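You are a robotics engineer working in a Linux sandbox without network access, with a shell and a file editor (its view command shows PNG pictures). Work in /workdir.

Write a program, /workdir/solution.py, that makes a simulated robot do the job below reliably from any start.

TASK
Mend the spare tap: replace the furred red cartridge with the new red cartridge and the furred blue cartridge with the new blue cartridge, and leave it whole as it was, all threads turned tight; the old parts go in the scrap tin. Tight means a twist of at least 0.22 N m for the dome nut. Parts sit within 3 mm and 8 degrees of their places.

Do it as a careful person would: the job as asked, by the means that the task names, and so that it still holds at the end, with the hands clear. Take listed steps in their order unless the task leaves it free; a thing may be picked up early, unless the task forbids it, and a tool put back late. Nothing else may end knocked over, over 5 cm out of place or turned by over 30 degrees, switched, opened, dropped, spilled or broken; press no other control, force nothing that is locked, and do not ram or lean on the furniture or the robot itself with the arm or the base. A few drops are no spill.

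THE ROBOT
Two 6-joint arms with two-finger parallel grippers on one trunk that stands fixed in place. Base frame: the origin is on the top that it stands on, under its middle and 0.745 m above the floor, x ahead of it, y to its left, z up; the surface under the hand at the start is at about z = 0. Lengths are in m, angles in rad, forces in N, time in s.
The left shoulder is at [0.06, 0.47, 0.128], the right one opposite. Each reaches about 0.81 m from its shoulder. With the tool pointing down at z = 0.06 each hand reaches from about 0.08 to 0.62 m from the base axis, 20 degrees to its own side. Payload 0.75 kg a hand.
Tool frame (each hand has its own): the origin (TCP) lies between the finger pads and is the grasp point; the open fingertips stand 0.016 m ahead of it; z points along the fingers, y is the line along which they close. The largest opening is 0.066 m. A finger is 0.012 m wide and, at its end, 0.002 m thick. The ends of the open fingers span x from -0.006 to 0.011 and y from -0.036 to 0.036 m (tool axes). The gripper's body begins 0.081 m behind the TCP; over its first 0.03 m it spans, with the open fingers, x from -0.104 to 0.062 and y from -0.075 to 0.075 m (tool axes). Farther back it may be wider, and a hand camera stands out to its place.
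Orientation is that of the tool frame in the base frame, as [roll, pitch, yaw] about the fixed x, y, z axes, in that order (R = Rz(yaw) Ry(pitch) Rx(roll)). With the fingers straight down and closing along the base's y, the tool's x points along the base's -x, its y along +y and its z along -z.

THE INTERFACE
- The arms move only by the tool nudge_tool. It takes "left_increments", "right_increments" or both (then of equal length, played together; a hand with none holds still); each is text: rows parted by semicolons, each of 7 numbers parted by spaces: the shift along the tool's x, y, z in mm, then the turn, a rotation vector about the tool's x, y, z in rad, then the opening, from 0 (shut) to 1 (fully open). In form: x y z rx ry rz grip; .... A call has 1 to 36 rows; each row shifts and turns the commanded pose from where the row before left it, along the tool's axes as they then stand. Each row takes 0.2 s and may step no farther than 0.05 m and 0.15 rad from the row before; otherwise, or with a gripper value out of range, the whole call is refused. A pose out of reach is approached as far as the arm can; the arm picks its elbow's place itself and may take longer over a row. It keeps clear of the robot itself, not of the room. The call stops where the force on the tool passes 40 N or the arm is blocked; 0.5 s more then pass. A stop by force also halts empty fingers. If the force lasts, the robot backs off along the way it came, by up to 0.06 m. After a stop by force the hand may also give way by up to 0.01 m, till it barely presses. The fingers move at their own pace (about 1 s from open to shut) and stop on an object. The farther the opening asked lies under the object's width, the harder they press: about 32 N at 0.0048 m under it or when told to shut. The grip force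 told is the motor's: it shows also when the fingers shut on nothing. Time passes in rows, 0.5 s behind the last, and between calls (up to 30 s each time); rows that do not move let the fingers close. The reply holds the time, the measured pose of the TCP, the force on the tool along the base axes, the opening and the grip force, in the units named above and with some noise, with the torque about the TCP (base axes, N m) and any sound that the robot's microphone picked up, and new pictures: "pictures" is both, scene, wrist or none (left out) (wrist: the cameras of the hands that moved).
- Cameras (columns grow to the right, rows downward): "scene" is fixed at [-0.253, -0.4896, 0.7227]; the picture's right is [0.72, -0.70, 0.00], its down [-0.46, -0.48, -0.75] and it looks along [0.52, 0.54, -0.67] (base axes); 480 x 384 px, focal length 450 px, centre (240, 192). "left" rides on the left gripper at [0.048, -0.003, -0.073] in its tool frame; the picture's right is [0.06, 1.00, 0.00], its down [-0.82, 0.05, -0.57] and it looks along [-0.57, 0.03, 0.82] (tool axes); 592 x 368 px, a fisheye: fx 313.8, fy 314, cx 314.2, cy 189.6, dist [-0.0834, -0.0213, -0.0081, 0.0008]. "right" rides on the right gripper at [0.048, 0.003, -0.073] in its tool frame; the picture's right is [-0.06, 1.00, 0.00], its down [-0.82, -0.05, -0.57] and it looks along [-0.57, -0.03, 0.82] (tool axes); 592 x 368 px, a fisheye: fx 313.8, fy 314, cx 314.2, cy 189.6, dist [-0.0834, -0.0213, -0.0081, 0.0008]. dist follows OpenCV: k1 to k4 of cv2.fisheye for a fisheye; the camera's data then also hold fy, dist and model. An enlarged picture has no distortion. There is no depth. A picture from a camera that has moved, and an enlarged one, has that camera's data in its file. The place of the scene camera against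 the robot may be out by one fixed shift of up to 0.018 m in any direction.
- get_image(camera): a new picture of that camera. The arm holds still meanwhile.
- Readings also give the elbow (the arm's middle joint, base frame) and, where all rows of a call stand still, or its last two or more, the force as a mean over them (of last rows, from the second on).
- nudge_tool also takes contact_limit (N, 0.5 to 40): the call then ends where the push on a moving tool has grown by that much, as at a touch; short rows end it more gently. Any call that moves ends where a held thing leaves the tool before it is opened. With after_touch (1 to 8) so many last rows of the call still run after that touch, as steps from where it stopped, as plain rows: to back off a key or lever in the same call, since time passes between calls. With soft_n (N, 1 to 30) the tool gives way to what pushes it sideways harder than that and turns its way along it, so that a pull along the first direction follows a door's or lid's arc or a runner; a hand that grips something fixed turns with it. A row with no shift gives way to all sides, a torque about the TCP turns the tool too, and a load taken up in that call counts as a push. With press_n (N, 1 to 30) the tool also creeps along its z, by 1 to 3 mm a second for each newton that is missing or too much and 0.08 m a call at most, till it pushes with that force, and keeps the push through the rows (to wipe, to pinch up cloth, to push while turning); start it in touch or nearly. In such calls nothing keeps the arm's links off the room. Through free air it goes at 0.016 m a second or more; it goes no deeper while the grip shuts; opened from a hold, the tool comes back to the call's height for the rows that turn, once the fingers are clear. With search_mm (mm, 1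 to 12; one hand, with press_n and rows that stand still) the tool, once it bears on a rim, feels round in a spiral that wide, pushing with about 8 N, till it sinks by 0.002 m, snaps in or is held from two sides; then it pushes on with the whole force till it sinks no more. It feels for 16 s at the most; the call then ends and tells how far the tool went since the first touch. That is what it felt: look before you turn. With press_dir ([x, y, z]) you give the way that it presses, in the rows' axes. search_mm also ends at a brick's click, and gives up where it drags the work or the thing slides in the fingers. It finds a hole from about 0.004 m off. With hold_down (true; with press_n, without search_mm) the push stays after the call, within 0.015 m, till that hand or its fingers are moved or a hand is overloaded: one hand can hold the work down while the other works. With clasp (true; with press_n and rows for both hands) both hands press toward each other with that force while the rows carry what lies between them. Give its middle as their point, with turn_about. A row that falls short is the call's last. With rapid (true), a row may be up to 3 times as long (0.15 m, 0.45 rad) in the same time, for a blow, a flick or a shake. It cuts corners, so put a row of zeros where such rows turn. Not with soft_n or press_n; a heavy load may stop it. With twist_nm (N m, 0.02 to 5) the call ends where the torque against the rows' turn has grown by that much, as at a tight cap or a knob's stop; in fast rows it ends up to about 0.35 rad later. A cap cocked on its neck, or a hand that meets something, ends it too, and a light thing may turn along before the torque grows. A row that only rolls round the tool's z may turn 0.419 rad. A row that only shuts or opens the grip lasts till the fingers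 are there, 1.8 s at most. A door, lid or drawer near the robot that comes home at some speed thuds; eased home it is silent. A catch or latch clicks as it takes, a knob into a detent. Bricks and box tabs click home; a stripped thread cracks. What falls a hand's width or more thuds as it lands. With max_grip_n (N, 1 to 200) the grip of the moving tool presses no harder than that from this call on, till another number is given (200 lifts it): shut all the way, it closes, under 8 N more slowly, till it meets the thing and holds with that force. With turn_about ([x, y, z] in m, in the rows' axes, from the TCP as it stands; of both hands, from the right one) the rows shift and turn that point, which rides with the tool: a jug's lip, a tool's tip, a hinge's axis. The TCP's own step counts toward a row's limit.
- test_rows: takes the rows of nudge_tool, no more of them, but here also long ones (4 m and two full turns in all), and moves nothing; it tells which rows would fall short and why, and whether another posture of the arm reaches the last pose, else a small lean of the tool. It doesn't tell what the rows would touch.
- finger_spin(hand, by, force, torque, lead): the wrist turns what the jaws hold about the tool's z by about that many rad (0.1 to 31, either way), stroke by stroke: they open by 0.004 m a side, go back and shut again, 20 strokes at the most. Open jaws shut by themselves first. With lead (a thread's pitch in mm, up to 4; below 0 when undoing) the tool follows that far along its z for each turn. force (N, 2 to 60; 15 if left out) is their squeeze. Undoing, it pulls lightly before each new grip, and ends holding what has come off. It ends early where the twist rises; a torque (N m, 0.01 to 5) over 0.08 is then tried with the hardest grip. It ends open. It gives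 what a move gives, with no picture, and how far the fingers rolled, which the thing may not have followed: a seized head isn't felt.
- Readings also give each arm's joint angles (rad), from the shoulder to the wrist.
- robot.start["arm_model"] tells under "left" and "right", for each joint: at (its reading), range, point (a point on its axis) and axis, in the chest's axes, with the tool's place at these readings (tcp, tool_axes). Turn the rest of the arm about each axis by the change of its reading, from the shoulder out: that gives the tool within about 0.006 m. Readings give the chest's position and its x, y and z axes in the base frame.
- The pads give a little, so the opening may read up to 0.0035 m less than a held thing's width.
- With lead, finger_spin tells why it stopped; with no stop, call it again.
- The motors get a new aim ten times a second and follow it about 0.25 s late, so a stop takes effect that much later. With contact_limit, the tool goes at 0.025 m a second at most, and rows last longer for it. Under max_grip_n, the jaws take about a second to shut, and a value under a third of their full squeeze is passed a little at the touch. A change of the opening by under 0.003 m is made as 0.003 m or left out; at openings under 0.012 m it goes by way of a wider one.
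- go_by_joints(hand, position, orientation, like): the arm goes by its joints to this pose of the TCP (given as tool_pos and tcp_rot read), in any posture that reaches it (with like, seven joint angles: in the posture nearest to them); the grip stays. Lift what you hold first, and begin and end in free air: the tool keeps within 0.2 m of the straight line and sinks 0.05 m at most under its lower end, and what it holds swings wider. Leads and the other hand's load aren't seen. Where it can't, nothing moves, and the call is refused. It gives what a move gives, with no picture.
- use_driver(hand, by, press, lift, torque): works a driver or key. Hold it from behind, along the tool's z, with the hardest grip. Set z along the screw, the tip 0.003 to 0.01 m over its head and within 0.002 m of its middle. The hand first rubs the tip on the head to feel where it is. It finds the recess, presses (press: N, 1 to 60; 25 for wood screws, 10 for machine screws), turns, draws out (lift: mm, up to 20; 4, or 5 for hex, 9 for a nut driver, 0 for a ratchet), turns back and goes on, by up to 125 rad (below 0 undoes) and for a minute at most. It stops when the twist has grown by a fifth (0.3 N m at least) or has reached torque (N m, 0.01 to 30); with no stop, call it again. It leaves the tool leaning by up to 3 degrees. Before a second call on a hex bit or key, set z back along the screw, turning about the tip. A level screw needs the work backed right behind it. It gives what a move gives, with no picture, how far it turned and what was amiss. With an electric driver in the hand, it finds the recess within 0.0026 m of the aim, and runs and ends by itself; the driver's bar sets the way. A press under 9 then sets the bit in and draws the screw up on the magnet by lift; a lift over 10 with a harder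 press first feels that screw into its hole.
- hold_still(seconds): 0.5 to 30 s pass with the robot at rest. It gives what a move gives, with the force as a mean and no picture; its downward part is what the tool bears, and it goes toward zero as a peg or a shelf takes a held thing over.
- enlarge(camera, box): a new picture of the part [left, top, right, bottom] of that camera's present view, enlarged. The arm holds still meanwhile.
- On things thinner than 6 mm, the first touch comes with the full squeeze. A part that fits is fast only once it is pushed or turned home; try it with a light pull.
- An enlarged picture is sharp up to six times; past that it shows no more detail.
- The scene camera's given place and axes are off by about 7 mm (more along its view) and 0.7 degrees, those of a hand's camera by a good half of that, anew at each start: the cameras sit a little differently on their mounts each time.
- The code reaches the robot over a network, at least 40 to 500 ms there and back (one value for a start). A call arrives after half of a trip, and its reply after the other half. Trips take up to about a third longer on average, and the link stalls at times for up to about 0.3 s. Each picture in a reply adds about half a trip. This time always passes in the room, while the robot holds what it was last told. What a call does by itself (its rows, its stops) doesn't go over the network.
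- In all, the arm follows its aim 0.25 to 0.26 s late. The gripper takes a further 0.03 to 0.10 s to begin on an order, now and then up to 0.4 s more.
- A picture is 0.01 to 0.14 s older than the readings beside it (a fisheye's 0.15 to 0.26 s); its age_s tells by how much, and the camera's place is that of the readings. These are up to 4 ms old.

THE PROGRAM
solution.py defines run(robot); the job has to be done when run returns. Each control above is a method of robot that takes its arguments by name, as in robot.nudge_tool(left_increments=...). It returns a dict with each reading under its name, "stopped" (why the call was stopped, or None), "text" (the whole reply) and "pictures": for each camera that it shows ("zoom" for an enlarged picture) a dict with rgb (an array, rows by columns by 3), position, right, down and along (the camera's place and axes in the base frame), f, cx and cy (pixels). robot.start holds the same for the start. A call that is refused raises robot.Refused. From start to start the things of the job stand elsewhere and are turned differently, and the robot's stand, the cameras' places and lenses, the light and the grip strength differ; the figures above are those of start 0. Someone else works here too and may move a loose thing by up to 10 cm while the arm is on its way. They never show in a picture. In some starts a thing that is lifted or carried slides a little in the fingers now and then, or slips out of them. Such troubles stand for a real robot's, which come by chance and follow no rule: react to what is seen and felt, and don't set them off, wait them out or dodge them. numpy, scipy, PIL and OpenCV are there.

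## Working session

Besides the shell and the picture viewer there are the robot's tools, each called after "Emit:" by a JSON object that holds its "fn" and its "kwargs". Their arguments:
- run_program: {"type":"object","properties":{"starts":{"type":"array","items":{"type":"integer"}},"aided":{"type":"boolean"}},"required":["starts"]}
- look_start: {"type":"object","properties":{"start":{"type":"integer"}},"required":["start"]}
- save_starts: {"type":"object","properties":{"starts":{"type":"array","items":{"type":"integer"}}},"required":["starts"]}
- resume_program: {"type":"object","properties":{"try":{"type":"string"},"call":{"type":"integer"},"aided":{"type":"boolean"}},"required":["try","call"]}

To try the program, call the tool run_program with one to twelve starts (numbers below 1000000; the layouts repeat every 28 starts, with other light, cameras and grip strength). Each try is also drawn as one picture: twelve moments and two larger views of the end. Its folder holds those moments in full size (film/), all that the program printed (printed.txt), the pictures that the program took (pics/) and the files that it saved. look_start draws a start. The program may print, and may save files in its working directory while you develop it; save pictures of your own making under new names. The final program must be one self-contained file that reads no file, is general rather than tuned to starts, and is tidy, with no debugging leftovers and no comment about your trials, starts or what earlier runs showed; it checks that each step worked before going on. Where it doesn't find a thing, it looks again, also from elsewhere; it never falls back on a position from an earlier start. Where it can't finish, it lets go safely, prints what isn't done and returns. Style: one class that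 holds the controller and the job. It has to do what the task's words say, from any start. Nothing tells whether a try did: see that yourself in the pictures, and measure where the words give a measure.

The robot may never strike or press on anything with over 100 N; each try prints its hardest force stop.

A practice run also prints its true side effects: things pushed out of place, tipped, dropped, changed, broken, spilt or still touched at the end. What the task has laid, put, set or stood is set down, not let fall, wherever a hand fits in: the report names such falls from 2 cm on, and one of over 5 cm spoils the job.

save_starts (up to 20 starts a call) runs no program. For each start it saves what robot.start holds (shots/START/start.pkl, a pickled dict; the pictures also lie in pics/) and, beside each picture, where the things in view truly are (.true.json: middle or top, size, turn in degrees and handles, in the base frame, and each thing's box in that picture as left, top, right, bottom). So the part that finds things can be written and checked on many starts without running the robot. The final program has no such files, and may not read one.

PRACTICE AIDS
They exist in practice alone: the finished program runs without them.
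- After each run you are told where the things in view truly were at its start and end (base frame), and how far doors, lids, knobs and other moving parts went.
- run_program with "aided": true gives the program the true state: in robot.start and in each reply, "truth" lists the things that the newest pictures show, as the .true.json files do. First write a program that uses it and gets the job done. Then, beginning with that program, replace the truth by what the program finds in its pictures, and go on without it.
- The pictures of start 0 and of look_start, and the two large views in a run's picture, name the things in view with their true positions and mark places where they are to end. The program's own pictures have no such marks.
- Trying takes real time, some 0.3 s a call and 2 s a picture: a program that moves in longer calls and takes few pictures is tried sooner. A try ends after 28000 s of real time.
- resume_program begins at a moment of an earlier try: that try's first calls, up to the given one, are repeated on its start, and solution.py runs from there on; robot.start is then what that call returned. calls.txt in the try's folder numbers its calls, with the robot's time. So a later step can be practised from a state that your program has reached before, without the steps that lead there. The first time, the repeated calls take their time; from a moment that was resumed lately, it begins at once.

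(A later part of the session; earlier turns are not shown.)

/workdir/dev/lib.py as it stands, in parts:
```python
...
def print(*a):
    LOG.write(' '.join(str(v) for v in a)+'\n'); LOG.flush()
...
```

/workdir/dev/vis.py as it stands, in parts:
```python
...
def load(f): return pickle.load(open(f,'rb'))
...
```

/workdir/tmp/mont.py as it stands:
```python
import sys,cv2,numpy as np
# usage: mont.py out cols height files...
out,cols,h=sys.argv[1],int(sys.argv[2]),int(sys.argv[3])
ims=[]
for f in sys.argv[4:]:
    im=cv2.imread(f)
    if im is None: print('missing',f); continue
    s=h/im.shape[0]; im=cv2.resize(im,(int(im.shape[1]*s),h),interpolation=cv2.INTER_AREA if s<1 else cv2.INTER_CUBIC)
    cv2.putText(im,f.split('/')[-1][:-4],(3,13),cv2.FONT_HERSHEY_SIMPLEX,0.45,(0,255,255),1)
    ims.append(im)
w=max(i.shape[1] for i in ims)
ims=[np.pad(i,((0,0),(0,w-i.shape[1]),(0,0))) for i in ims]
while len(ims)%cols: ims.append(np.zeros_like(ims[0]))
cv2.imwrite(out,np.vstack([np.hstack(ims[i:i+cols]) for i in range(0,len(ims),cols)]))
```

```bash
cd /workdir && ls runs | tail -12; ls runs/031_start48 | head -80; cat runs/031_start48/log.txt | cut -c1-200 | sed -n 1,200p
```

```text
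030_start58
030_start65
030_start71
031_start39
031_start41
031_start47
031_start48
031_start51
031_start52
031_start58
031_start65
031_start71
calls.txt
film
film.png
left.pkl
log.txt
pics
printed.txt
right.pkl
solution.py
start.pkl
step0.pkl
step1.pkl
step10.pkl
step11.pkl
step12.pkl
step13.pkl
step14.pkl
step15.pkl
step16.pkl
step17.pkl
step18.pkl
step19.pkl
step2.pkl
step3.pkl
step4.pkl
step5.pkl
step6.pkl
step7.pkl
step8.pkl
step9.pkl
v01_insp.jpg
v01_insp.pkl
v02_insp.jpg
v02_insp.pkl
v03_take.jpg
v03_take.pkl
v04_hand.jpg
v04_hand.pkl
v05_insp.jpg
v05_insp.pkl
v06_insp.jpg
v06_insp.pkl
v07_hand.jpg
v07_hand.pkl
v08_take.jpg
v08_take.pkl
v09_hand.jpg
v09_hand.pkl
v10_take.jpg
v10_take.pkl
v11_insp.jpg
v11_insp.pkl
v12_insp.jpg
v12_insp.pkl
v13_insp.jpg
v13_insp.pkl
v14_insp.jpg
v14_insp.pkl
v15_take.jpg
v15_take.pkl
v16_take.jpg
v16_take.pkl
v17_hand.jpg
v17_hand.pkl
v18_insp.jpg
v18_insp.pkl
v19_insp.jpg
v19_insp.pkl
v20_take.jpg
v20_take.pkl
v21_hand.jpg
v21_hand.pkl
v22_insp.jpg
v22_insp.pkl
v23_insp.jpg
v23_insp.pkl
v24_take.jpg
v24_take.pkl
v25_hand.jpg
v25_hand.pkl
[0 t=0] ===== 0 finding the tap cpu 0
[7 t=8] ===== 1 calibrating the left arm cpu 1
[41 t=74] left [-0.  -0.3  0.7 -1.8  0.6 -0.2] [ 1.9 -0.6  4.3] play [ 22. 113.  32.   8.  10.  18.] fingers [88, 87]
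[41 t=74] ===== 2 calibrating the right arm cpu 4
[75 t=139] right [-0.2 -0.8  1.2  0.6 -0.1  0.3] [-5.3  5.7  4.7] play [22. 92. 50. 26. 27. 23.] fingers [85, 65]
[75 t=139] ===== 3 finding the things cpu 8
[75 t=139] flat [170.6 -24.9   0. ] yaw=4.5 z=[ 0.   0.  57.3] 0.86
[75 t=139] flat [ -1.3 225.1   0. ] yaw=-0.9 z=[ 0.   0.  57.3] 0.89
[75 t=139] candidates new red cartridge ['[-143.7 -210.4   10.5] yaw=-145.5 z=[ 0.   0.  57.3]']
[75 t=139] candidates new blue cartridge ['[111.8  14.1  12.7] yaw=88.4 z=[57.3 -1.6 -0.1]']
[75 t=139] ===== 4 fetching the new red cartridge cpu 26
[83 t=181]   seen insp 2 new red cartridge mid [-143.1 -213.2   41.3] [-141.2 -212.7   10.5] yaw=-166.3 z=[ 0.   0.  57.3] agree [0.72, 0.76]
[83 t=181] take right new red cartridge [-141.2 -212.7   69.7] yaw=-76.3 z=[ -0.    0.  -57.3]
[87 t=191]   moved by [-0.2 -1.1  0. ]
[87 t=191]   seen take 3 new red cartridge mid [-143.4 -214.2   41.3] [-141.4 -213.7   10.5] yaw=-167.0 z=[ 0.   0.  57.3] agree [0.74]
[96 t=206]   shut     r p=[-141.5 -213.9   70.2] e=[  0.2   0.1 102.6] F=[-0.6 -4.5 -1.5] Mz=-0.03 gap=6.8 gf=33.0
[97 t=208] put_down right new red cartridge [-139.5  133.1    9. ] yaw=103.7 z=[ 0.   0.  57.3]
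[100 t=217]   in hand [-0.3 -0.  59.7] yaw=90.0 z=[ -0.    0.  -57.3] -> [ 0.6  0.1 63.6] yaw=90.1 z=[  0.2  -0.1 -57.3]
[100 t=217]   seen hand 4 new red cartridge mid [-140.8  135.5   69.9] [-140.2  133.1   39.1] yaw=103.2 z=[-0.4  0.8 57.3] agree [0.44]
[109 t=232]   drive [-138.6  132.5   79.5] to [-138.8  133.3   60.6] 0:78.9(0.7,1) 2:75.2(1.9,7) 0:75.9(2.4,2) 2:74.7(0.2,5) 4:75.0(0.6,14)
[109 t=232]   short 14.1 r p=[-138.6  132.4   75.1] e=[ 0.5  0.1 13.8] F=[0.8 3.5 0.1] Mz=-0.04 gap=6.8 gf=33.1
[111 t=236]   put [-139.5  132.8    9. ] yaw=103.7 z=[ 0.  -0.  57.3]
[119 t=255]   seen insp 6 new red cartridge mid [-140.   135.5   40.3] [-139.6  133.5    9.5] yaw=102.4 z=[ 0.   0.  57.3] agree [0.75, 0.8]
[119 t=255] ===== 5 taking off the hot tap head cpu 31
[123 t=263]   tap moved [-0.7 -0.1] -0.06
[131 t=276]   shut     l p=[  0.   90.1 126.4] e=[-0.2  0.1  0.3] F=[-5.4 10.8 -0.5] Mz=0.03 gap=53.3 gf=33.1
        | call 133 heard: pop 'pop'
[148 t=306]   drive [  0.   90.1 126.4] to [  0.   90.  152.5] 0:126.6(0.2,-18) 2:128.0(0.4,-14) 2:128.4(0.5,-22) 4:131.5(0.2,-16) 4:131.8(0.2,-22) 6:133.8(0.3,-15) 6:133.9(0.3,-21) 8:134.3(0.4,-20) 1
[148 t=306]   short -22.1 l p=[  3.   84.2 175.2] e=[-4.2 -1.7  0.5] F=[ 2.7 -5.6 -3.5] Mz=0.02 gap=53.3 gf=32.8
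[149 t=307] put_down left hot tap head [ 62.5 345.    0. ] yaw=-89.9 z=[ 0.   0.  57.3]
[157 t=326]   drive [ 62.3 344.2  26.7] to [ 62.5 345.    7.4] 0:22.1(1.3,3) 0:19.2(1.3,8) 0:18.7(1.5,14) 2:18.3(1.7,15) 4:18.1(1.7,18)
[157 t=326]   short 10.7 l p=[ 63.8 344.   18.1] e=[  0.4  -0.4 -89.6] F=[-3.6  2.8  9.5] Mz=-0.05 gap=53.0 gf=32.5
[159 t=329]   put [ 63.9 343.8   0. ] yaw=-89.9 z=[-0.   0.  57.3]
[159 t=329] ===== 6 taking off the hot dome nut cpu 32
[163 t=337]   tap moved [ 1.  -0.2] -0.01
[168 t=346]   shut     l p=[ 0.1 89.7 87.8] e=[ -0.3  -0.5 144.1] F=[-1.   3.8  2.8] Mz=-0.03 gap=46.6 gf=33.0
[170 t=355]   roll -300 l p=[-0.1 89.1 88.4] e=[ 0.3 -0.3 84. ] F=[-1.2  7.   3.1] Mz=-0.03 gap=46.1 gf=31.1
[179 t=376]   shut     l p=[ 0.5 89.6 89.1] e=[  0.3   0.  144.3] F=[  4.1 -10.2   1. ] Mz=-0.02 gap=46.1 gf=32.1
[181 t=385]   roll -300 l p=[-0.1 89.2 90.4] e=[-0.2  0.5 83.9] F=[-3.1  4.1 -6.1] Mz=-0.05 gap=46.1 gf=33.1
[191 t=407]   shut     l p=[ 0.1 89.6 89.4] e=[  0.1   0.  144.6] F=[-1.  -2.4  3.6] Mz=-0.08 gap=46.0 gf=33.4
[193 t=416]   roll -300 l p=[-0.  89.9 90.5] e=[ 0.   0.1 84.5] F=[-4.5  7.3  6. ] Mz=-0.09 gap=46.0 gf=32.8
[197 t=429]   shut     l p=[-0.3 90.1 89.6] e=[ -0.1  -0.4 144.4] F=[-1.7  4.4  1.8] Mz=-0.02 gap=46.0 gf=33.1
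[199 t=438]   roll -300 l p=[ 0.3 89.8 90.3] e=[-0.  -0.3 84.1] F=[-2.7  9.5  4.5] Mz=-0.07 gap=46.0 gf=32.7
[204 t=446]   drive [ 0.3 89.8 90.3] to [ 0.  90.  98.3] 0:90.7(0.2,-4) 2:94.1(0.1,-5) 2:96.3(0.7,-8) 2:99.7(1.3,-7)
[204 t=446]   short -1.4 l p=[-0.5 88.8 99.7] e=[-0.3 -0.3 84.2] F=[ 2.9 -7.  -2.9] Mz=0.01 gap=46.0 gf=32.5
[227 t=487]   drive [-0.5 88.8 99.7] to [  0.   90.  151.5] 0:99.8(1.3,-7) 2:103.3(0.8,-9) 2:105.7(1.0,-7) 2:107.6(0.6,-7) 2:110.5(0.5,-8) 2:114.0(0.3,-8) 2:117.7(1.4,-8) 0:119.7(0.4,-6) 0:120.3(0.7,-
[227 t=487]   short -1.6 l p=[  1.9  88.9 153.1] e=[-0.4  0.1 84.2] F=[  5.3 -12.3   0.5] Mz=-0.03 gap=46.0 gf=32.5
[228 t=488] put_down left hot dome nut [-140.  270.    9.] yaw=-90.0 z=[ 0.   0.  57.3]
[234 t=502]   drive [-140.7  270.7   38.2] to [-140.   270.    15.5] 0:37.9(0.8,30) 2:37.8(0.8,27) 4:37.4(0.6,33)
[234 t=502]   short 21.9 l p=[-140.2  270.5   37.3] e=[-0.3 -0.1 -5.8] F=[ 0.7  6.3 25.3] Mz=0.03 gap=46.0 gf=33.0
[234 t=502] TROUBLE the hot dome nut did not come down on its spot
[234 t=502] recover
[237 t=508] put_down left hot dome nut [-140.  270.    9.] yaw=-90.0 z=[-0.   0.  57.3]
[244 t=520]   drive [-140.3  271.2   36.9] to [-140.   270.    15.5] 0:36.5(1.2,29) 2:35.3(1.0,30) 2:35.2(1.0,26) 4:35.2(1.0,28)
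[244 t=520]   short 19.7 l p=[-140.5  270.8   35.1] e=[-0.3 -0.1 -5.9] F=[-2.3  9.2 19.7] Mz=-0.02 gap=46.0 gf=33.0
[246 t=523]   put [-140.5  270.7    9. ] yaw=-90.1 z=[-0.   0.  57.3]
[246 t=523] ===== 7 taking off the furred red cartridge cpu 34
[250 t=528]   tap moved [-0.1 -0.8] 0.05
[255 t=537]   shut     l p=[  1.   89.6 121.9] e=[-0.2 -0.1  0.3] F=[  6.9 -16.4   0.9] Mz=0.02 gap=6.8 gf=33.0
[263 t=551]   drive [  1.   89.6 121.9] to [  0.   90.  145.2] 0:125.1(0.1,-8) 0:129.0(0.1,-6) 0:132.6(0.3,-7) 0:135.8(0.4,-8) 0:138.6(0.3,-6) 0:142.3(1.9,-7) 0:145.6(1.5,-5)
[263 t=551]   short -0.4 l p=[ -1.5  89.9 145.6] e=[-0.1 -0.1  0.6] F=[-4.6 13.4 -3.7] Mz=-0.06 gap=6.8 gf=33.6
[264 t=552] ===== 8 scrapping the furred red cartridge cpu 34
[270 t=564] flat [ -1.3 230.3   0. ] yaw=-0.4 z=[ 0.   0.  57.3] 0.61
[270 t=564] put_down left furred red cartridge [ -1.2 245.3  13. ] yaw=-90.0 z=[ 0.   0.  57.3]
[273 t=570]   in hand [ 0.  -0.  58.9] yaw=0.3 z=[ -0.    0.  -57.3] -> [ 1.8  0.1 61. ] yaw=0.5 z=[  0.6  -0.1 -57.3]
[273 t=570]   seen hand 7 furred red cartridge mid [ -1.9 238.3  83.9] [ -2.1 240.3  53. ] yaw=-90.0 z=[ 0.2 -0.  57.3] agree [0.38]
[280 t=582]   drive [ -1.6 247.8  78.5] to [ -1.2 247.8  62. ] 0:76.4(1.1,18) 0:76.4(1.0,20) 2:76.3(0.8,19) 4:76.3(0.8,23)
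[280 t=582]   short 14.3 l p=[ -2.  247.8  76.4] e=[-0.3  0.7 90.7] F=[ 1.5 -4.1 11. ] Mz=0.02 gap=6.8 gf=32.8
[282 t=586]   put [ -1.7 245.2  13. ] yaw=-89.9 z=[-0.   0.  57.3]
[282 t=586] ===== 9 fitting the new red cartridge cpu 34
[282 t=586] take left new red cartridge [-139.6  133.5   68.7] yaw=-167.6 z=[  0.    0.  -57.3]
[286 t=592]   moved by [-0.1  1.1  0. ]
[286 t=592]   seen take 8 new red cartridge mid [-140.1  136.6   40.3] [-139.7  134.6    9.5] yaw=101.9 z=[ 0.   0.  57.3] agree [0.79]
[291 t=601]   shut     l p=[-139.9  134.9   68.6] e=[ 0.1  0.2 11.6] F=[ 2.3 -9.7  0.1] Mz=-0.09 gap=6.8 gf=32.4
[295 t=608]   tap moved [ 0.2 -0.4] 0.06
[297 t=610]   in hand [-0.3 -0.  59.1] yaw=90.0 z=[ -0.    0.  -57.3] -> [ 0.2  0.2 59. ] yaw=90.6 z=[ -0.   -0.1 -57.3]
[297 t=610]   seen hand 9 new red cartridge mid [  2.3  85.9 134.8] [  4.   85.9 103.9] yaw=179.8 z=[ 0.5  0.  57.3] agree [0.59]
[308 t=628]   settle 10 calls miss 1.48
[321 t=650]   drive [  1.6  90.  146.4] to [  0.1  90.1 114. ] 0:143.7(0.7,4) 0:140.1(0.7,5) 0:139.5(0.9,4) 2:133.7(0.2,5) 0:129.1(0.8,2) 0:125.5(0.6,5) 0:122.4(0.8,14) 0:122.4(0.8,12) 2:122.3(0.8,17)
[321 t=650]   short 8.2 l p=[  0.6  89.5 122.2] e=[-0.5  0.4 90.6] F=[-0.2 -0.2  6.3] Mz=-0.03 gap=6.8 gf=33.1
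[323 t=654] ===== 10 fitting the hot dome nut cpu 35
[323 t=654] take left hot dome nut [-140.5  270.7   27.5] yaw=-30.1 z=[  0.   -0.  -57.3]
[328 t=667]   moved by [-29.2  14.7   0. ]
[328 t=667]   seen take 10 hot dome nut mid [-169.6  285.4   26.5] [-169.6  285.4    9. ] yaw=-90.1 z=[-0.   0.  57.3] agree [-1.0]
[328 t=667] TROUBLE the hot dome nut is not where it was
[328 t=667] recover
[339 t=693]   seen insp 12 hot dome nut mid [-139.4  274.4   26.5] [-139.4  274.4    9. ] yaw=0.0 z=[ 0.   0.  57.3] agree [-1.0, -0.99]
[367 t=754] candidates hot dome nut ['[-120.2  205.2   11. ] yaw=-2.5 z=[ 0.   0.  57.3]']
[375 t=776]   seen insp 14 hot dome nut mid [-120.3  204.6   27.9] [-120.3  204.6   10.4] yaw=1.6 z=[ 0.   0.  57.3] agree [0.71, 0.73]
[375 t=776] take left hot dome nut [-120.3  204.6   28.9] yaw=-178.4 z=[  0.    0.  -57.3]
[379 t=787]   moved by [-0.3  0.2  0. ]
[379 t=787]   seen take 15 hot dome nut mid [-120.6  204.8   27.9] [-120.6  204.8   10.4] yaw=1.6 z=[ 0.   0.  57.3] agree [0.52]
[383 t=795]   shut     l p=[-119.8  204.6   30.3] e=[0.3 0.2 2.4] F=[ 1.1 -9.3  0.1] Mz=0.02 gap=46.1 gf=32.9
[387 t=802]   tap moved [-0.1 -0.9] -0.05
[411 t=843]   drive [  0.3  90.7 152.8] to [ 0.1 90.8 88.9] 0:147.6(1.3,2) 0:142.6(0.7,0) 0:140.2(0.4,4) 0:135.4(1.2,4) 0:132.7(1.2,3) 0:129.4(0.6,3) 0:127.0(0.3,3) 0:122.3(0.4,4) 0:120.1(0.1,5) 0:115
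[411 t=843]   short 5.4 l p=[ 0.4 91.8 94.5] e=[ 0.  -0.1 84.2] F=[-1.3  5.2  4.8] Mz=-0.03 gap=46.1 gf=33.2
[415 t=849]   shut     l p=[-0.1 89.3 92.4] e=[ 0.3 -0.4 84.3] F=[-1.5  5.7  2.7] Mz=-0.01 gap=46.1 gf=32.7
[418 t=862]   roll 300 l p=[ 1.5 89.9 90.6] e=[ -0.3  -0.4 144.5] F=[0.1 0.4 2.5] Mz=0.04 gap=46.0 gf=32.8
[431 t=888]   settle 9 calls miss 0.52
[432 t=890]   shut     l p=[ 0.1 90.1 90.5] e=[ 0.   0.2 84.6] F=[-6.6 15.2 -0.8] Mz=0.0 gap=46.0 gf=32.2
[435 t=903]   roll 300 l p=[ 0.9 90.3 89.5] e=[  0.1   0.  145. ] F=[-1.1  4.7  0.7] Mz=0.08 gap=46.0 gf=32.6
[443 t=922]   shut     l p=[-0.1 89.4 90.4] e=[-0.5  0.2 84.6] F=[ 4.1 -7.8 -0.5] Mz=-0.05 gap=46.0 gf=32.7
[446 t=935]   roll 300 l p=[ 0.8 89.7 89. ] e=[  0.2   0.5 144.7] F=[-1.   5.8 -0.3] Mz=0.04 gap=46.0 gf=32.9
[454 t=953]   shut     l p=[-0.  89.  90.1] e=[ 0.5 -0.  84.1] F=[-0.4 -1.5 -1.7] Mz=-0.01 gap=46.0 gf=33.1
        | call 457 stopped in row 12 (left hand): the torque grew by the amount asked; th None
[457 t=967]   roll 300 l p=[ 0.6 91.8 88.6] e=[  -0.6    0.6 -105.4] F=[ 3.7 -7.7  4.4] Mz=-0.38 gap=46.0 gf=32.9
[464 t=976]   tighten True 7 l p=[ 0.7 91.8 88.6] e=[  -0.6    0.7 -106.1] F=[ 3.6 -9.5  5.1] Mz=0.5 gap=46.0 gf=32.4
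[467 t=981] ===== 11 fitting the hot tap head cpu 40
[467 t=981] take left hot tap head [ 63.9 343.8  19.5] yaw=90.1 z=[  0.   -0.  -57.3]
[471 t=987]   moved by [-0.8  1.1  0. ]
[471 t=987]   seen take 16 hot tap head mid [ 63.1 344.9  16. ] [ 63.1 344.9   0. ] yaw=-90.1 z=[-0.   0.  57.3] agree [0.67]
[474 t=993]   shut     l p=[ 64.1 345.2  19.4] e=[ -0.4   0.3 -90. ] F=[-9.3  4.8  0.1] Mz=0.0 gap=53.2 gf=32.5
[478 t=1002]   tap moved [-0.4  0.3] -0.02
[480 t=1003]   in hand [-0.4 -0.  19.4] yaw=180.0 z=[ -0.    0.  -57.3] -> [ 0.8  0.1 18.6] yaw=180.0 z=[ -0.    0.  -57.3]
[480 t=1003]   seen hand 17 hot tap head mid [  2.   89.4 167.9] [  2.2  89.6 151.9] yaw=-0.1 z=[-0.5 -0.4 57.3] agree [0.31]
[494 t=1027]   drive [  0.8  89.7 150.1] to [  0.8  89.9 140.6] 0:146.7(1.5,1) 0:142.4(0.9,3) 0:141.7(0.0,10) 0:141.6(0.1,10) 2:141.4(0.0,16) 4:141.4(0.0,4)
[494 t=1027]   short 0.8 l p=[  0.9  89.9 141.5] e=[-0.3 -0.2  0.2] F=[-1.6  2.3  3.6] Mz=0.05 gap=53.2 gf=32.5
[511 t=1056]   drive [  4.8  90.3 177.9] to [  4.6  90.  156.5] 0:171.5(2.8,5) 0:170.9(2.3,5) 2:169.9(2.3,10) 4:166.6(2.1,7) 4:166.4(2.0,13) 6:165.9(1.8,14) 8:165.9(1.8,21) 11:164.2(1.9,21) 11:163.3(1
[511 t=1056]   short -0.0 l p=[  2.7  89.9 156.8] e=[ 0.3  0.2 -0.1] F=[-5.  12.8 -0.8] Mz=-0.02 gap=0.0 gf=25.5
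[512 t=1057]   press -4 l p=[  2.7  89.9 156.7] e=[ 0.3  0.2 -0.1] F=[-2.2  5.6  7.6] Mz=-0.01 gap=0.0 gf=25.7
[513 t=1059]   press -8 l p=[  2.6  89.9 156.6] e=[ 0.1  0.2 -0.1] F=[ 1.1 -0.3 16.4] Mz=0.02 gap=0.0 gf=25.4
[514 t=1061]   press -12 l p=[  2.6  90.  156.5] e=[-0.   0.2 -0.1] F=[-0.9  2.8 17.4] Mz=-0.03 gap=0.0 gf=25.1
[515 t=1062]   press -16 l p=[  2.5  90.  156.4] e=[-0.   0.1 -0.2] F=[  7.9 -14.9  30. ] Mz=-0.02 gap=0.0 gf=26.1
[516 t=1064]   press -20 l p=[  2.4  90.1 156.4] e=[-0.2  0.  -0.1] F=[  5.8 -14.   34.4] Mz=0.0 gap=0.0 gf=26.0
        | call 517 stopped in row 4 (left hand): the force on the tool passed its limit a None
[517 t=1066]   press -24 l p=[  2.5  90.6 156.5] e=[-0.2 -0.1 -0.1] F=[ 1.9 -3.9  5.6] Mz=0.0 gap=0.0 gf=0.0
[519 t=1068]   press -12 l p=[  2.4  90.7 156.3] e=[-0.2  0.  -0.1] F=[ 3.6 -7.6 23.5] Mz=0.03 gap=0.0 gf=0.0
        | call 520 heard: snap stopped in row 4 (left hand): the force on the tool passed its limit a 'snap'
[520 t=1070]   press -28 l p=[  2.4  90.8 155.7] e=[-0.2  0.  -0. ] F=[ 0.3 -2.2  4. ] Mz=0.01 gap=0.0 gf=0.1
[524 t=1075] ===== 12 fetching the new blue cartridge cpu 41
[532 t=1095]   seen insp 19 new blue cartridge mid [141.4  16.2  16. ] [110.5  14.3  15.9] yaw=89.7 z=[57.3 -0.2  0.4] agree [0.58, 0.75]
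[532 t=1095] take right new blue cartridge [142.5  14.2  21.1] yaw=179.8 z=[  7.   -0.  -56.9]
[536 t=1106]   moved by [-0.4 -0.1  0. ]
[536 t=1106]   seen take 20 new blue cartridge mid [140.9  16.2  16. ] [110.1  14.2  15.9] yaw=89.9 z=[57.3 -0.1  0.4] agree [0.82]
[547 t=1125]   settle 10 calls miss 0.32
[548 t=1127]   shut     r p=[142.1  14.3  22.2] e=[-0.2 -7.4  0.4] F=[3.8 4.  0.1] Mz=-0.01 gap=23.4 gf=32.9
[549 t=1128] put_down right new blue cartridge [  60.6 -239.1   21.4] yaw=-0.2 z=[ -0.2 -57.3   0. ]
[552 t=1134]   in hand [32.6 -0.   2.1] yaw=89.7 z=[-56.9  -0.    6.6] -> [33.  -0.3  7.1] yaw=89.6 z=[-57.3   0.5  -0.7]
[552 t=1134]   seen hand 21 new blue cartridge mid [  58.5 -266.4   59.3] [  56.5 -235.7   56.2] yaw=-0.4 z=[ -0.1 -57.    5.9] agree [0.89]
[560 t=1148]   drive [  60.4 -272.5   38.4] to [  60.5 -272.2   16.1] 0:34.7(1.1,3) 0:31.2(0.7,2) 0:29.9(1.2,8) 0:29.7(1.5,13) 2:29.3(1.8,15) 4:29.3(1.9,19)
[560 t=1148]   short 13.2 r p=[  62.6 -271.9   29.5] e=[ -0.    0.8 -90.4] F=[-5.  -1.9  5. ] Mz=-0.01 gap=23.3 gf=33.1
[562 t=1152]   put [  62.5 -238.8   21.4] yaw=0.1 z=[  0.1 -57.3  -0. ]
[569 t=1172]   seen insp 23 new blue cartridge mid [  64.9 -269.7   22.9] [  62.9 -238.9   23.4] yaw=0.1 z=[  0.  -57.3  -0.6] agree [0.78, 0.9]
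[569 t=1172] take right new blue cartridge [  62.9 -270.9   28. ] yaw=90.0 z=[ -0.   32.9 -46.9]
[573 t=1184]   moved by [-0.1  1.1  0. ]
[573 t=1184]   seen take 24 new blue cartridge mid [  64.6 -268.7   22.9] [  62.8 -237.8   23.4] yaw=-0.2 z=[ -0.2 -57.3  -0.6] agree [0.85]
[580 t=1195]   shut     r p=[  61.7 -270.3   29.1] e=[ -0.1  35.1 -90.8] F=[9.3 1.8 0.6] Mz=0.11 gap=27.8 gf=33.1
[581 t=1197] put_down right new blue cartridge [  64.5 -247.7    9. ] yaw=175.1 z=[-0.   0.  57.3]
[585 t=1207]   in hand [23.3 -0.  23.4] yaw=92.8 z=[-47.3   0.  -32.4] -> [23.2 -2.  22.4] yaw=92.9 z=[-47.2   0.3 -32.5]
[585 t=1207]   seen hand 25 new blue cartridge mid [  65.2 -249.8   78.6] [  67.2 -250.    47.8] yaw=174.1 z=[-0.1 -0.1 57.3] agree [0.36]
[594 t=1223]   drive [  61.7 -251.7   49. ] to [  62.7 -253.    28.8] 0:45.9(0.9,3) 0:43.2(0.9,6) 0:43.0(1.3,13) 2:42.9(1.3,17) 4:42.8(1.2,17)
[594 t=1223]   short 14.0 r p=[  63.  -251.8   43. ] e=[  0.4 -56.3  90.1] F=[ 6.2 -1.1  6.4] Mz=-0.04 gap=27.8 gf=33.0
[596 t=1227]   put [  64.8 -246.1    9. ] yaw=174.9 z=[-0.  -0.  57.3]
[604 t=1245]   seen insp 27 new blue cartridge mid [  63.9 -246.4   42.5] [  65.9 -246.4   11.7] yaw=177.6 z=[ 0.   0.  57.3] agree [0.72, 0.56]
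[604 t=1245] ===== 13 taking off the cold tap head cpu 53
[608 t=1252]   tap moved [ 0.1 -2.2] 0.0
[613 t=1261]   shut     r p=[ -0.2 -90.  127.3] e=[-0.2  0.   0.3] F=[ 2.3  4.  -0.5] Mz=0.02 gap=53.4 gf=33.3
        | call 616 heard: pop 'pop'
[625 t=1282]   drive [ -0.2 -90.  127.3] to [  0.  -90.  152.5] 0:127.3(0.2,-7) 2:127.3(0.3,-11) 4:129.2(0.5,-8) 4:129.4(0.5,-16) 6:130.4(0.3,-17) 8:133.0(0.6,-17) 8:135.3(0.8,-10) 8:135.7(0.7,-17) 11
[625 t=1282]   short -7.7 r p=[  1.  -88.  160.2] e=[ 1.1 -0.9  0. ] F=[ 2.2  3.7 -3.8] Mz=0.0 gap=53.4 gf=33.3
[626 t=1283] put_down right cold tap head [-140. -180.    9.] yaw=-150.2 z=[ 0.   0.  57.3]
[635 t=1305]   drive [-139.5 -180.2   35.6] to [-140.  -180.    17.3] 0:32.1(1.9,5) 0:29.0(0.7,1) 0:28.2(1.0,12) 2:27.2(1.0,16) 4:27.0(1.0,16)
[635 t=1305]   short 9.7 r p=[-139.5 -179.1   26.9] e=[  -0.3    0.4 -150.1] F=[ 3.4  2.  15.5] Mz=-0.03 gap=53.0 gf=32.8
[637 t=1308]   put [-139.5 -178.9    9. ] yaw=-150.4 z=[-0.  -0.  57.3]
[637 t=1308] ===== 14 taking off the cold dome nut cpu 54
[642 t=1321]   tap moved [0.3 0. ] -0.04
[652 t=1339]   settle 9 calls miss 0.85
[653 t=1341]   shut     r p=[  0.3 -89.5  87.1] e=[ -0.2   0.1 -90.7] F=[-4.5 -8.  -0.1] Mz=0.1 gap=46.0 gf=32.6
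[655 t=1350]   roll -300 r p=[  1.4 -89.9  87.8] e=[  -0.1   -0.3 -151.2] F=[-2.  -1.2  8.2] Mz=-0.06 gap=46.0 gf=33.0
[661 t=1366]   shut     r p=[  0.3 -89.3  88.7] e=[  0.6   0.2 -90.8] F=[ 5.6 10.3 -0.2] Mz=0.02 gap=46.0 gf=32.9
[663 t=1375]   roll -300 r p=[  1.1 -90.1  89.9] e=[  -0.1    0.8 -150.9] F=[ 3.1  0.3 -6.4] Mz=-0.04 gap=46.0 gf=32.5
[670 t=1393]   shut     r p=[  0.2 -89.4  90.1] e=[ -0.8   0.1 -91.2] F=[5.6 9.5 0.2] Mz=0.02 gap=46.0 gf=32.5
[672 t=1402]   roll -300 r p=[  1.  -90.   90.4] e=[  -0.3   -0.2 -151.3] F=[ 8.3 12.6  0.1] Mz=0.0 gap=46.0 gf=32.4
[678 t=1418]   shut     r p=[  0.1 -89.7  90.1] e=[ -0.5   0.1 -90.6] F=[-1.3  1.3  2.1] Mz=-0.03 gap=46.0 gf=33.1
[680 t=1428]   roll -300 r p=[  0.4 -90.6  90.4] e=[  -0.1   -0.5 -151.3] F=[-0.4  0.   7.3] Mz=-0.1 gap=46.0 gf=33.5
[684 t=1434]   drive [  0.4 -90.6  90.4] to [  0.  -90.   98.4] 0:94.8(1.3,-5) 0:96.5(0.5,-3) 0:99.3(1.8,-7)
[684 t=1434]   short -0.9 r p=[  1.9 -89.   99.3] e=[  -0.1   -0.3 -151.3] F=[ 1.2  2.  -5.1] Mz=0.05 gap=46.0 gf=33.5
[705 t=1471]   drive [  1.9 -89.   99.3] to [  0.  -90.  151.5] 0:100.4(1.0,-3) 0:101.8(1.2,-4) 0:106.0(1.6,-7) 0:108.3(0.7,-2) 0:112.8(1.8,-6) 0:115.4(0.5,-2) 0:118.9(2.1,-6) 0:120.8(1.0,-2) 0:124.2(
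[705 t=1471]   short -1.1 r p=[  2.7 -88.  152.6] e=[  -0.2   -0.2 -151.6] F=[ 1.9  3.7 -1.5] Mz=0.0 gap=46.0 gf=32.8
[706 t=1472] put_down right cold dome nut [  85. -345.    0.] yaw=-90.3 z=[-0.  -0.  57.3]
[715 t=1492]   drive [  86.3 -345.9   25.5] to [  85.  -345.     6.5] 0:21.3(1.5,3) 0:18.7(1.2,7) 0:18.4(1.1,16) 2:18.0(1.1,20) 4:17.9(1.0,27)
[715 t=1492]   short 11.4 r p=[  85.4 -344.1   17.9] e=[ -0.6   0.1 118.3] F=[-2.   0.4 14.4] Mz=0.02 gap=46.0 gf=33.0
[717 t=1495]   put [  85.6 -344.     0. ] yaw=-90.4 z=[-0.  -0.  57.3]
[717 t=1495] ===== 15 taking off the furred blue cartridge cpu 56
[721 t=1505]   tap moved [-0.  -0.3] 0.01
[728 t=1517]   shut     r p=[ -1.4 -89.7 124.1] e=[ 0.2 -0.6  0.3] F=[-0.6 -2.3 -0.1] Mz=0.0 gap=6.8 gf=33.4
[736 t=1530]   drive [ -1.4 -89.7 124.1] to [  0.  -90.  145.2] 0:127.7(0.6,-7) 0:130.2(0.5,-8) 0:132.9(0.7,-7) 0:135.6(0.6,-8) 0:138.3(0.4,-8) 0:142.5(0.6,-5) 0:148.0(0.9,-1)
[736 t=1530]   short -2.8 r p=[  1.  -89.8 148.2] e=[ 0.4 -0.8  0.1] F=[ 4.4  6.8 -0.7] Mz=0.04 gap=6.8 gf=32.5
[737 t=1532] ===== 16 scrapping the furred blue cartridge cpu 56
[737 t=1532] put_down right furred blue cartridge [-138.3  136.     9. ] yaw=-150.2 z=[-0.  -0.  57.3]
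[740 t=1538]   in hand [ 0.  -0.  61.1] yaw=0.3 z=[ -0.    0.  -57.3] -> [-1.2 -0.3 60.1] yaw=-0.2 z=[  0.8   0.  -57.3]
[740 t=1538]   seen hand 28 furred blue cartridge mid [-136.7  132.4   79.2] [-134.1  133.4   48.4] yaw=-149.3 z=[-1.5  0.1 57.3] agree [0.29]
[743 t=1544]   settle 2 calls miss 2.12
[747 t=1550]   drive [-139.4  135.3   70.1] to [-138.6  136.    57.2] 0:70.0(0.7,2) 2:69.8(0.2,13) 4:69.7(1.0,5)
[747 t=1550]   short 12.5 r p=[-139.3  135.    69.6] e=[ 0.2  0.5 29.9] F=[ 1.9 19.7 11.4] Mz=0.0 gap=6.8 gf=32.8
[749 t=1553]   put [-138.8  135.3    9. ] yaw=-149.9 z=[-0.  -0.  57.3]
[749 t=1553] take left furred blue cartridge [-138.8  135.3   68.2] yaw=-149.9 z=[  0.    0.  -57.3]
[754 t=1565]   moved by [-1.2  0.7  0. ]
[754 t=1565]   seen take 29 furred blue cartridge mid [-141.7  135.    39.9] [-139.9  136.     9. ] yaw=-149.2 z=[-0.  -0.  57.3] agree [0.53]
[761 t=1577]   shut     l p=[-139.7  136.2   68.9] e=[ 0.  -0.1 31.2] F=[  1.6 -13.9   0.5] Mz=-0.01 gap=6.8 gf=33.2
```

```bash
cd /workdir && ls runs/031_start48/film; sed -n 225,247p runs/031_start48/calls.txt | cut -c1-220; python3 - <<'E'
import pickle,numpy as np
d=pickle.load(open('runs/031_start48/left.pkl','rb')); print(d['errors'][12:])
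E
python3 tmp/mont.py tmp/m.png 3 360 runs/031_start48/v10_take.jpg runs/031_start48/v11_insp.jpg runs/031_start48/v12_insp.jpg runs/031_start48/v13_insp.jpg runs/031_start48/v14_insp.jpg; ls runs/031_start48/pics | head -100 | tr '\n' ' '
```

```text
00_0s.png
01_53s.png
02_102s.png
03_190s.png
04_299s.png
05_460s.png
06_703s.png
07_872s.png
08_1076s.png
09_1325s.png
10_1643s.png
11_2000s.png
225 483.6 s nudge_tool
226 485.4 s nudge_tool
227 486.6 s nudge_tool
228 488.0 s hold_still
229 493.3 s nudge_tool
230 494.9 s nudge_tool
231 496.7 s nudge_tool
232 498.5 s nudge_tool
233 500.3 s nudge_tool
234 501.5 s nudge_tool
235 502.8 s hold_still
236 503.9 s nudge_tool
237 507.6 s nudge_tool
238 510.2 s nudge_tool
239 511.8 s nudge_tool
240 513.6 s nudge_tool
241 515.4 s nudge_tool
242 517.2 s nudge_tool
243 519.0 s nudge_tool
244 520.2 s nudge_tool
245 521.4 s nudge_tool
246 523.0 s nudge_tool
247 524.2 s nudge_tool
[ 0.25027295 -0.05331272 -0.0014022  -0.0093436 ]
000_left.json 000_left.png 000_right.json 000_right.png 000_scene.json 000_scene.png 003_left.json 003_left.png 007_right.json 007_right.png 008_scene.json 008_scene.png 014_zoom.json 014_zoom.png 018_zoom.json 018_zoom.png 022_left.json 022_left.png 026_left.json 026_left.png 029_left.json 029_left.png 033_left.json 033_left.png 037_left.json 037_left.png 047_left.json 047_left.png 051_left.json 051_left.png 058_zoom.json 058_zoom.png 062_zoom.json 062_zoom.png 066_right.json 066_right.png 070_right.json 070_right.png 073_right.json 073_right.png 077_right.json 077_right.png 081_right.json 081_right.png 091_right.json 091_right.png 094_right.json 094_right.png 100_zoom.json 100_zoom.png 105_zoom.json 105_zoom.png 110_zoom.json 110_zoom.png 125_zoom.json 125_zoom.png 143_zoom.json 143_zoom.png 147_zoom.json 147_zoom.png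 151_left.json 151_left.png 196_left.json 196_left.png 291_left.json 291_left.png 309_left.json 309_left.png 312_left.json 312_left.png 316_zoom.json 316_zoom.png 329_zoom.json 329_zoom.png 339_left.json 339_left.png 341_zoom.json 341_zoom.png 374_zoom.json 374_zoom.png 382_zoom.json 382_zoom.png 385_zoom.json 385_zoom.png 391_left.json 391_left.png 394_left.json 394_left.png 397_left.json 397_left.png 400_left.json 400_left.png 405_right.json 405_right.png 409_right.json 409_right.png 412_right.json 412_right.png 415_right.json 415_right.png 
```

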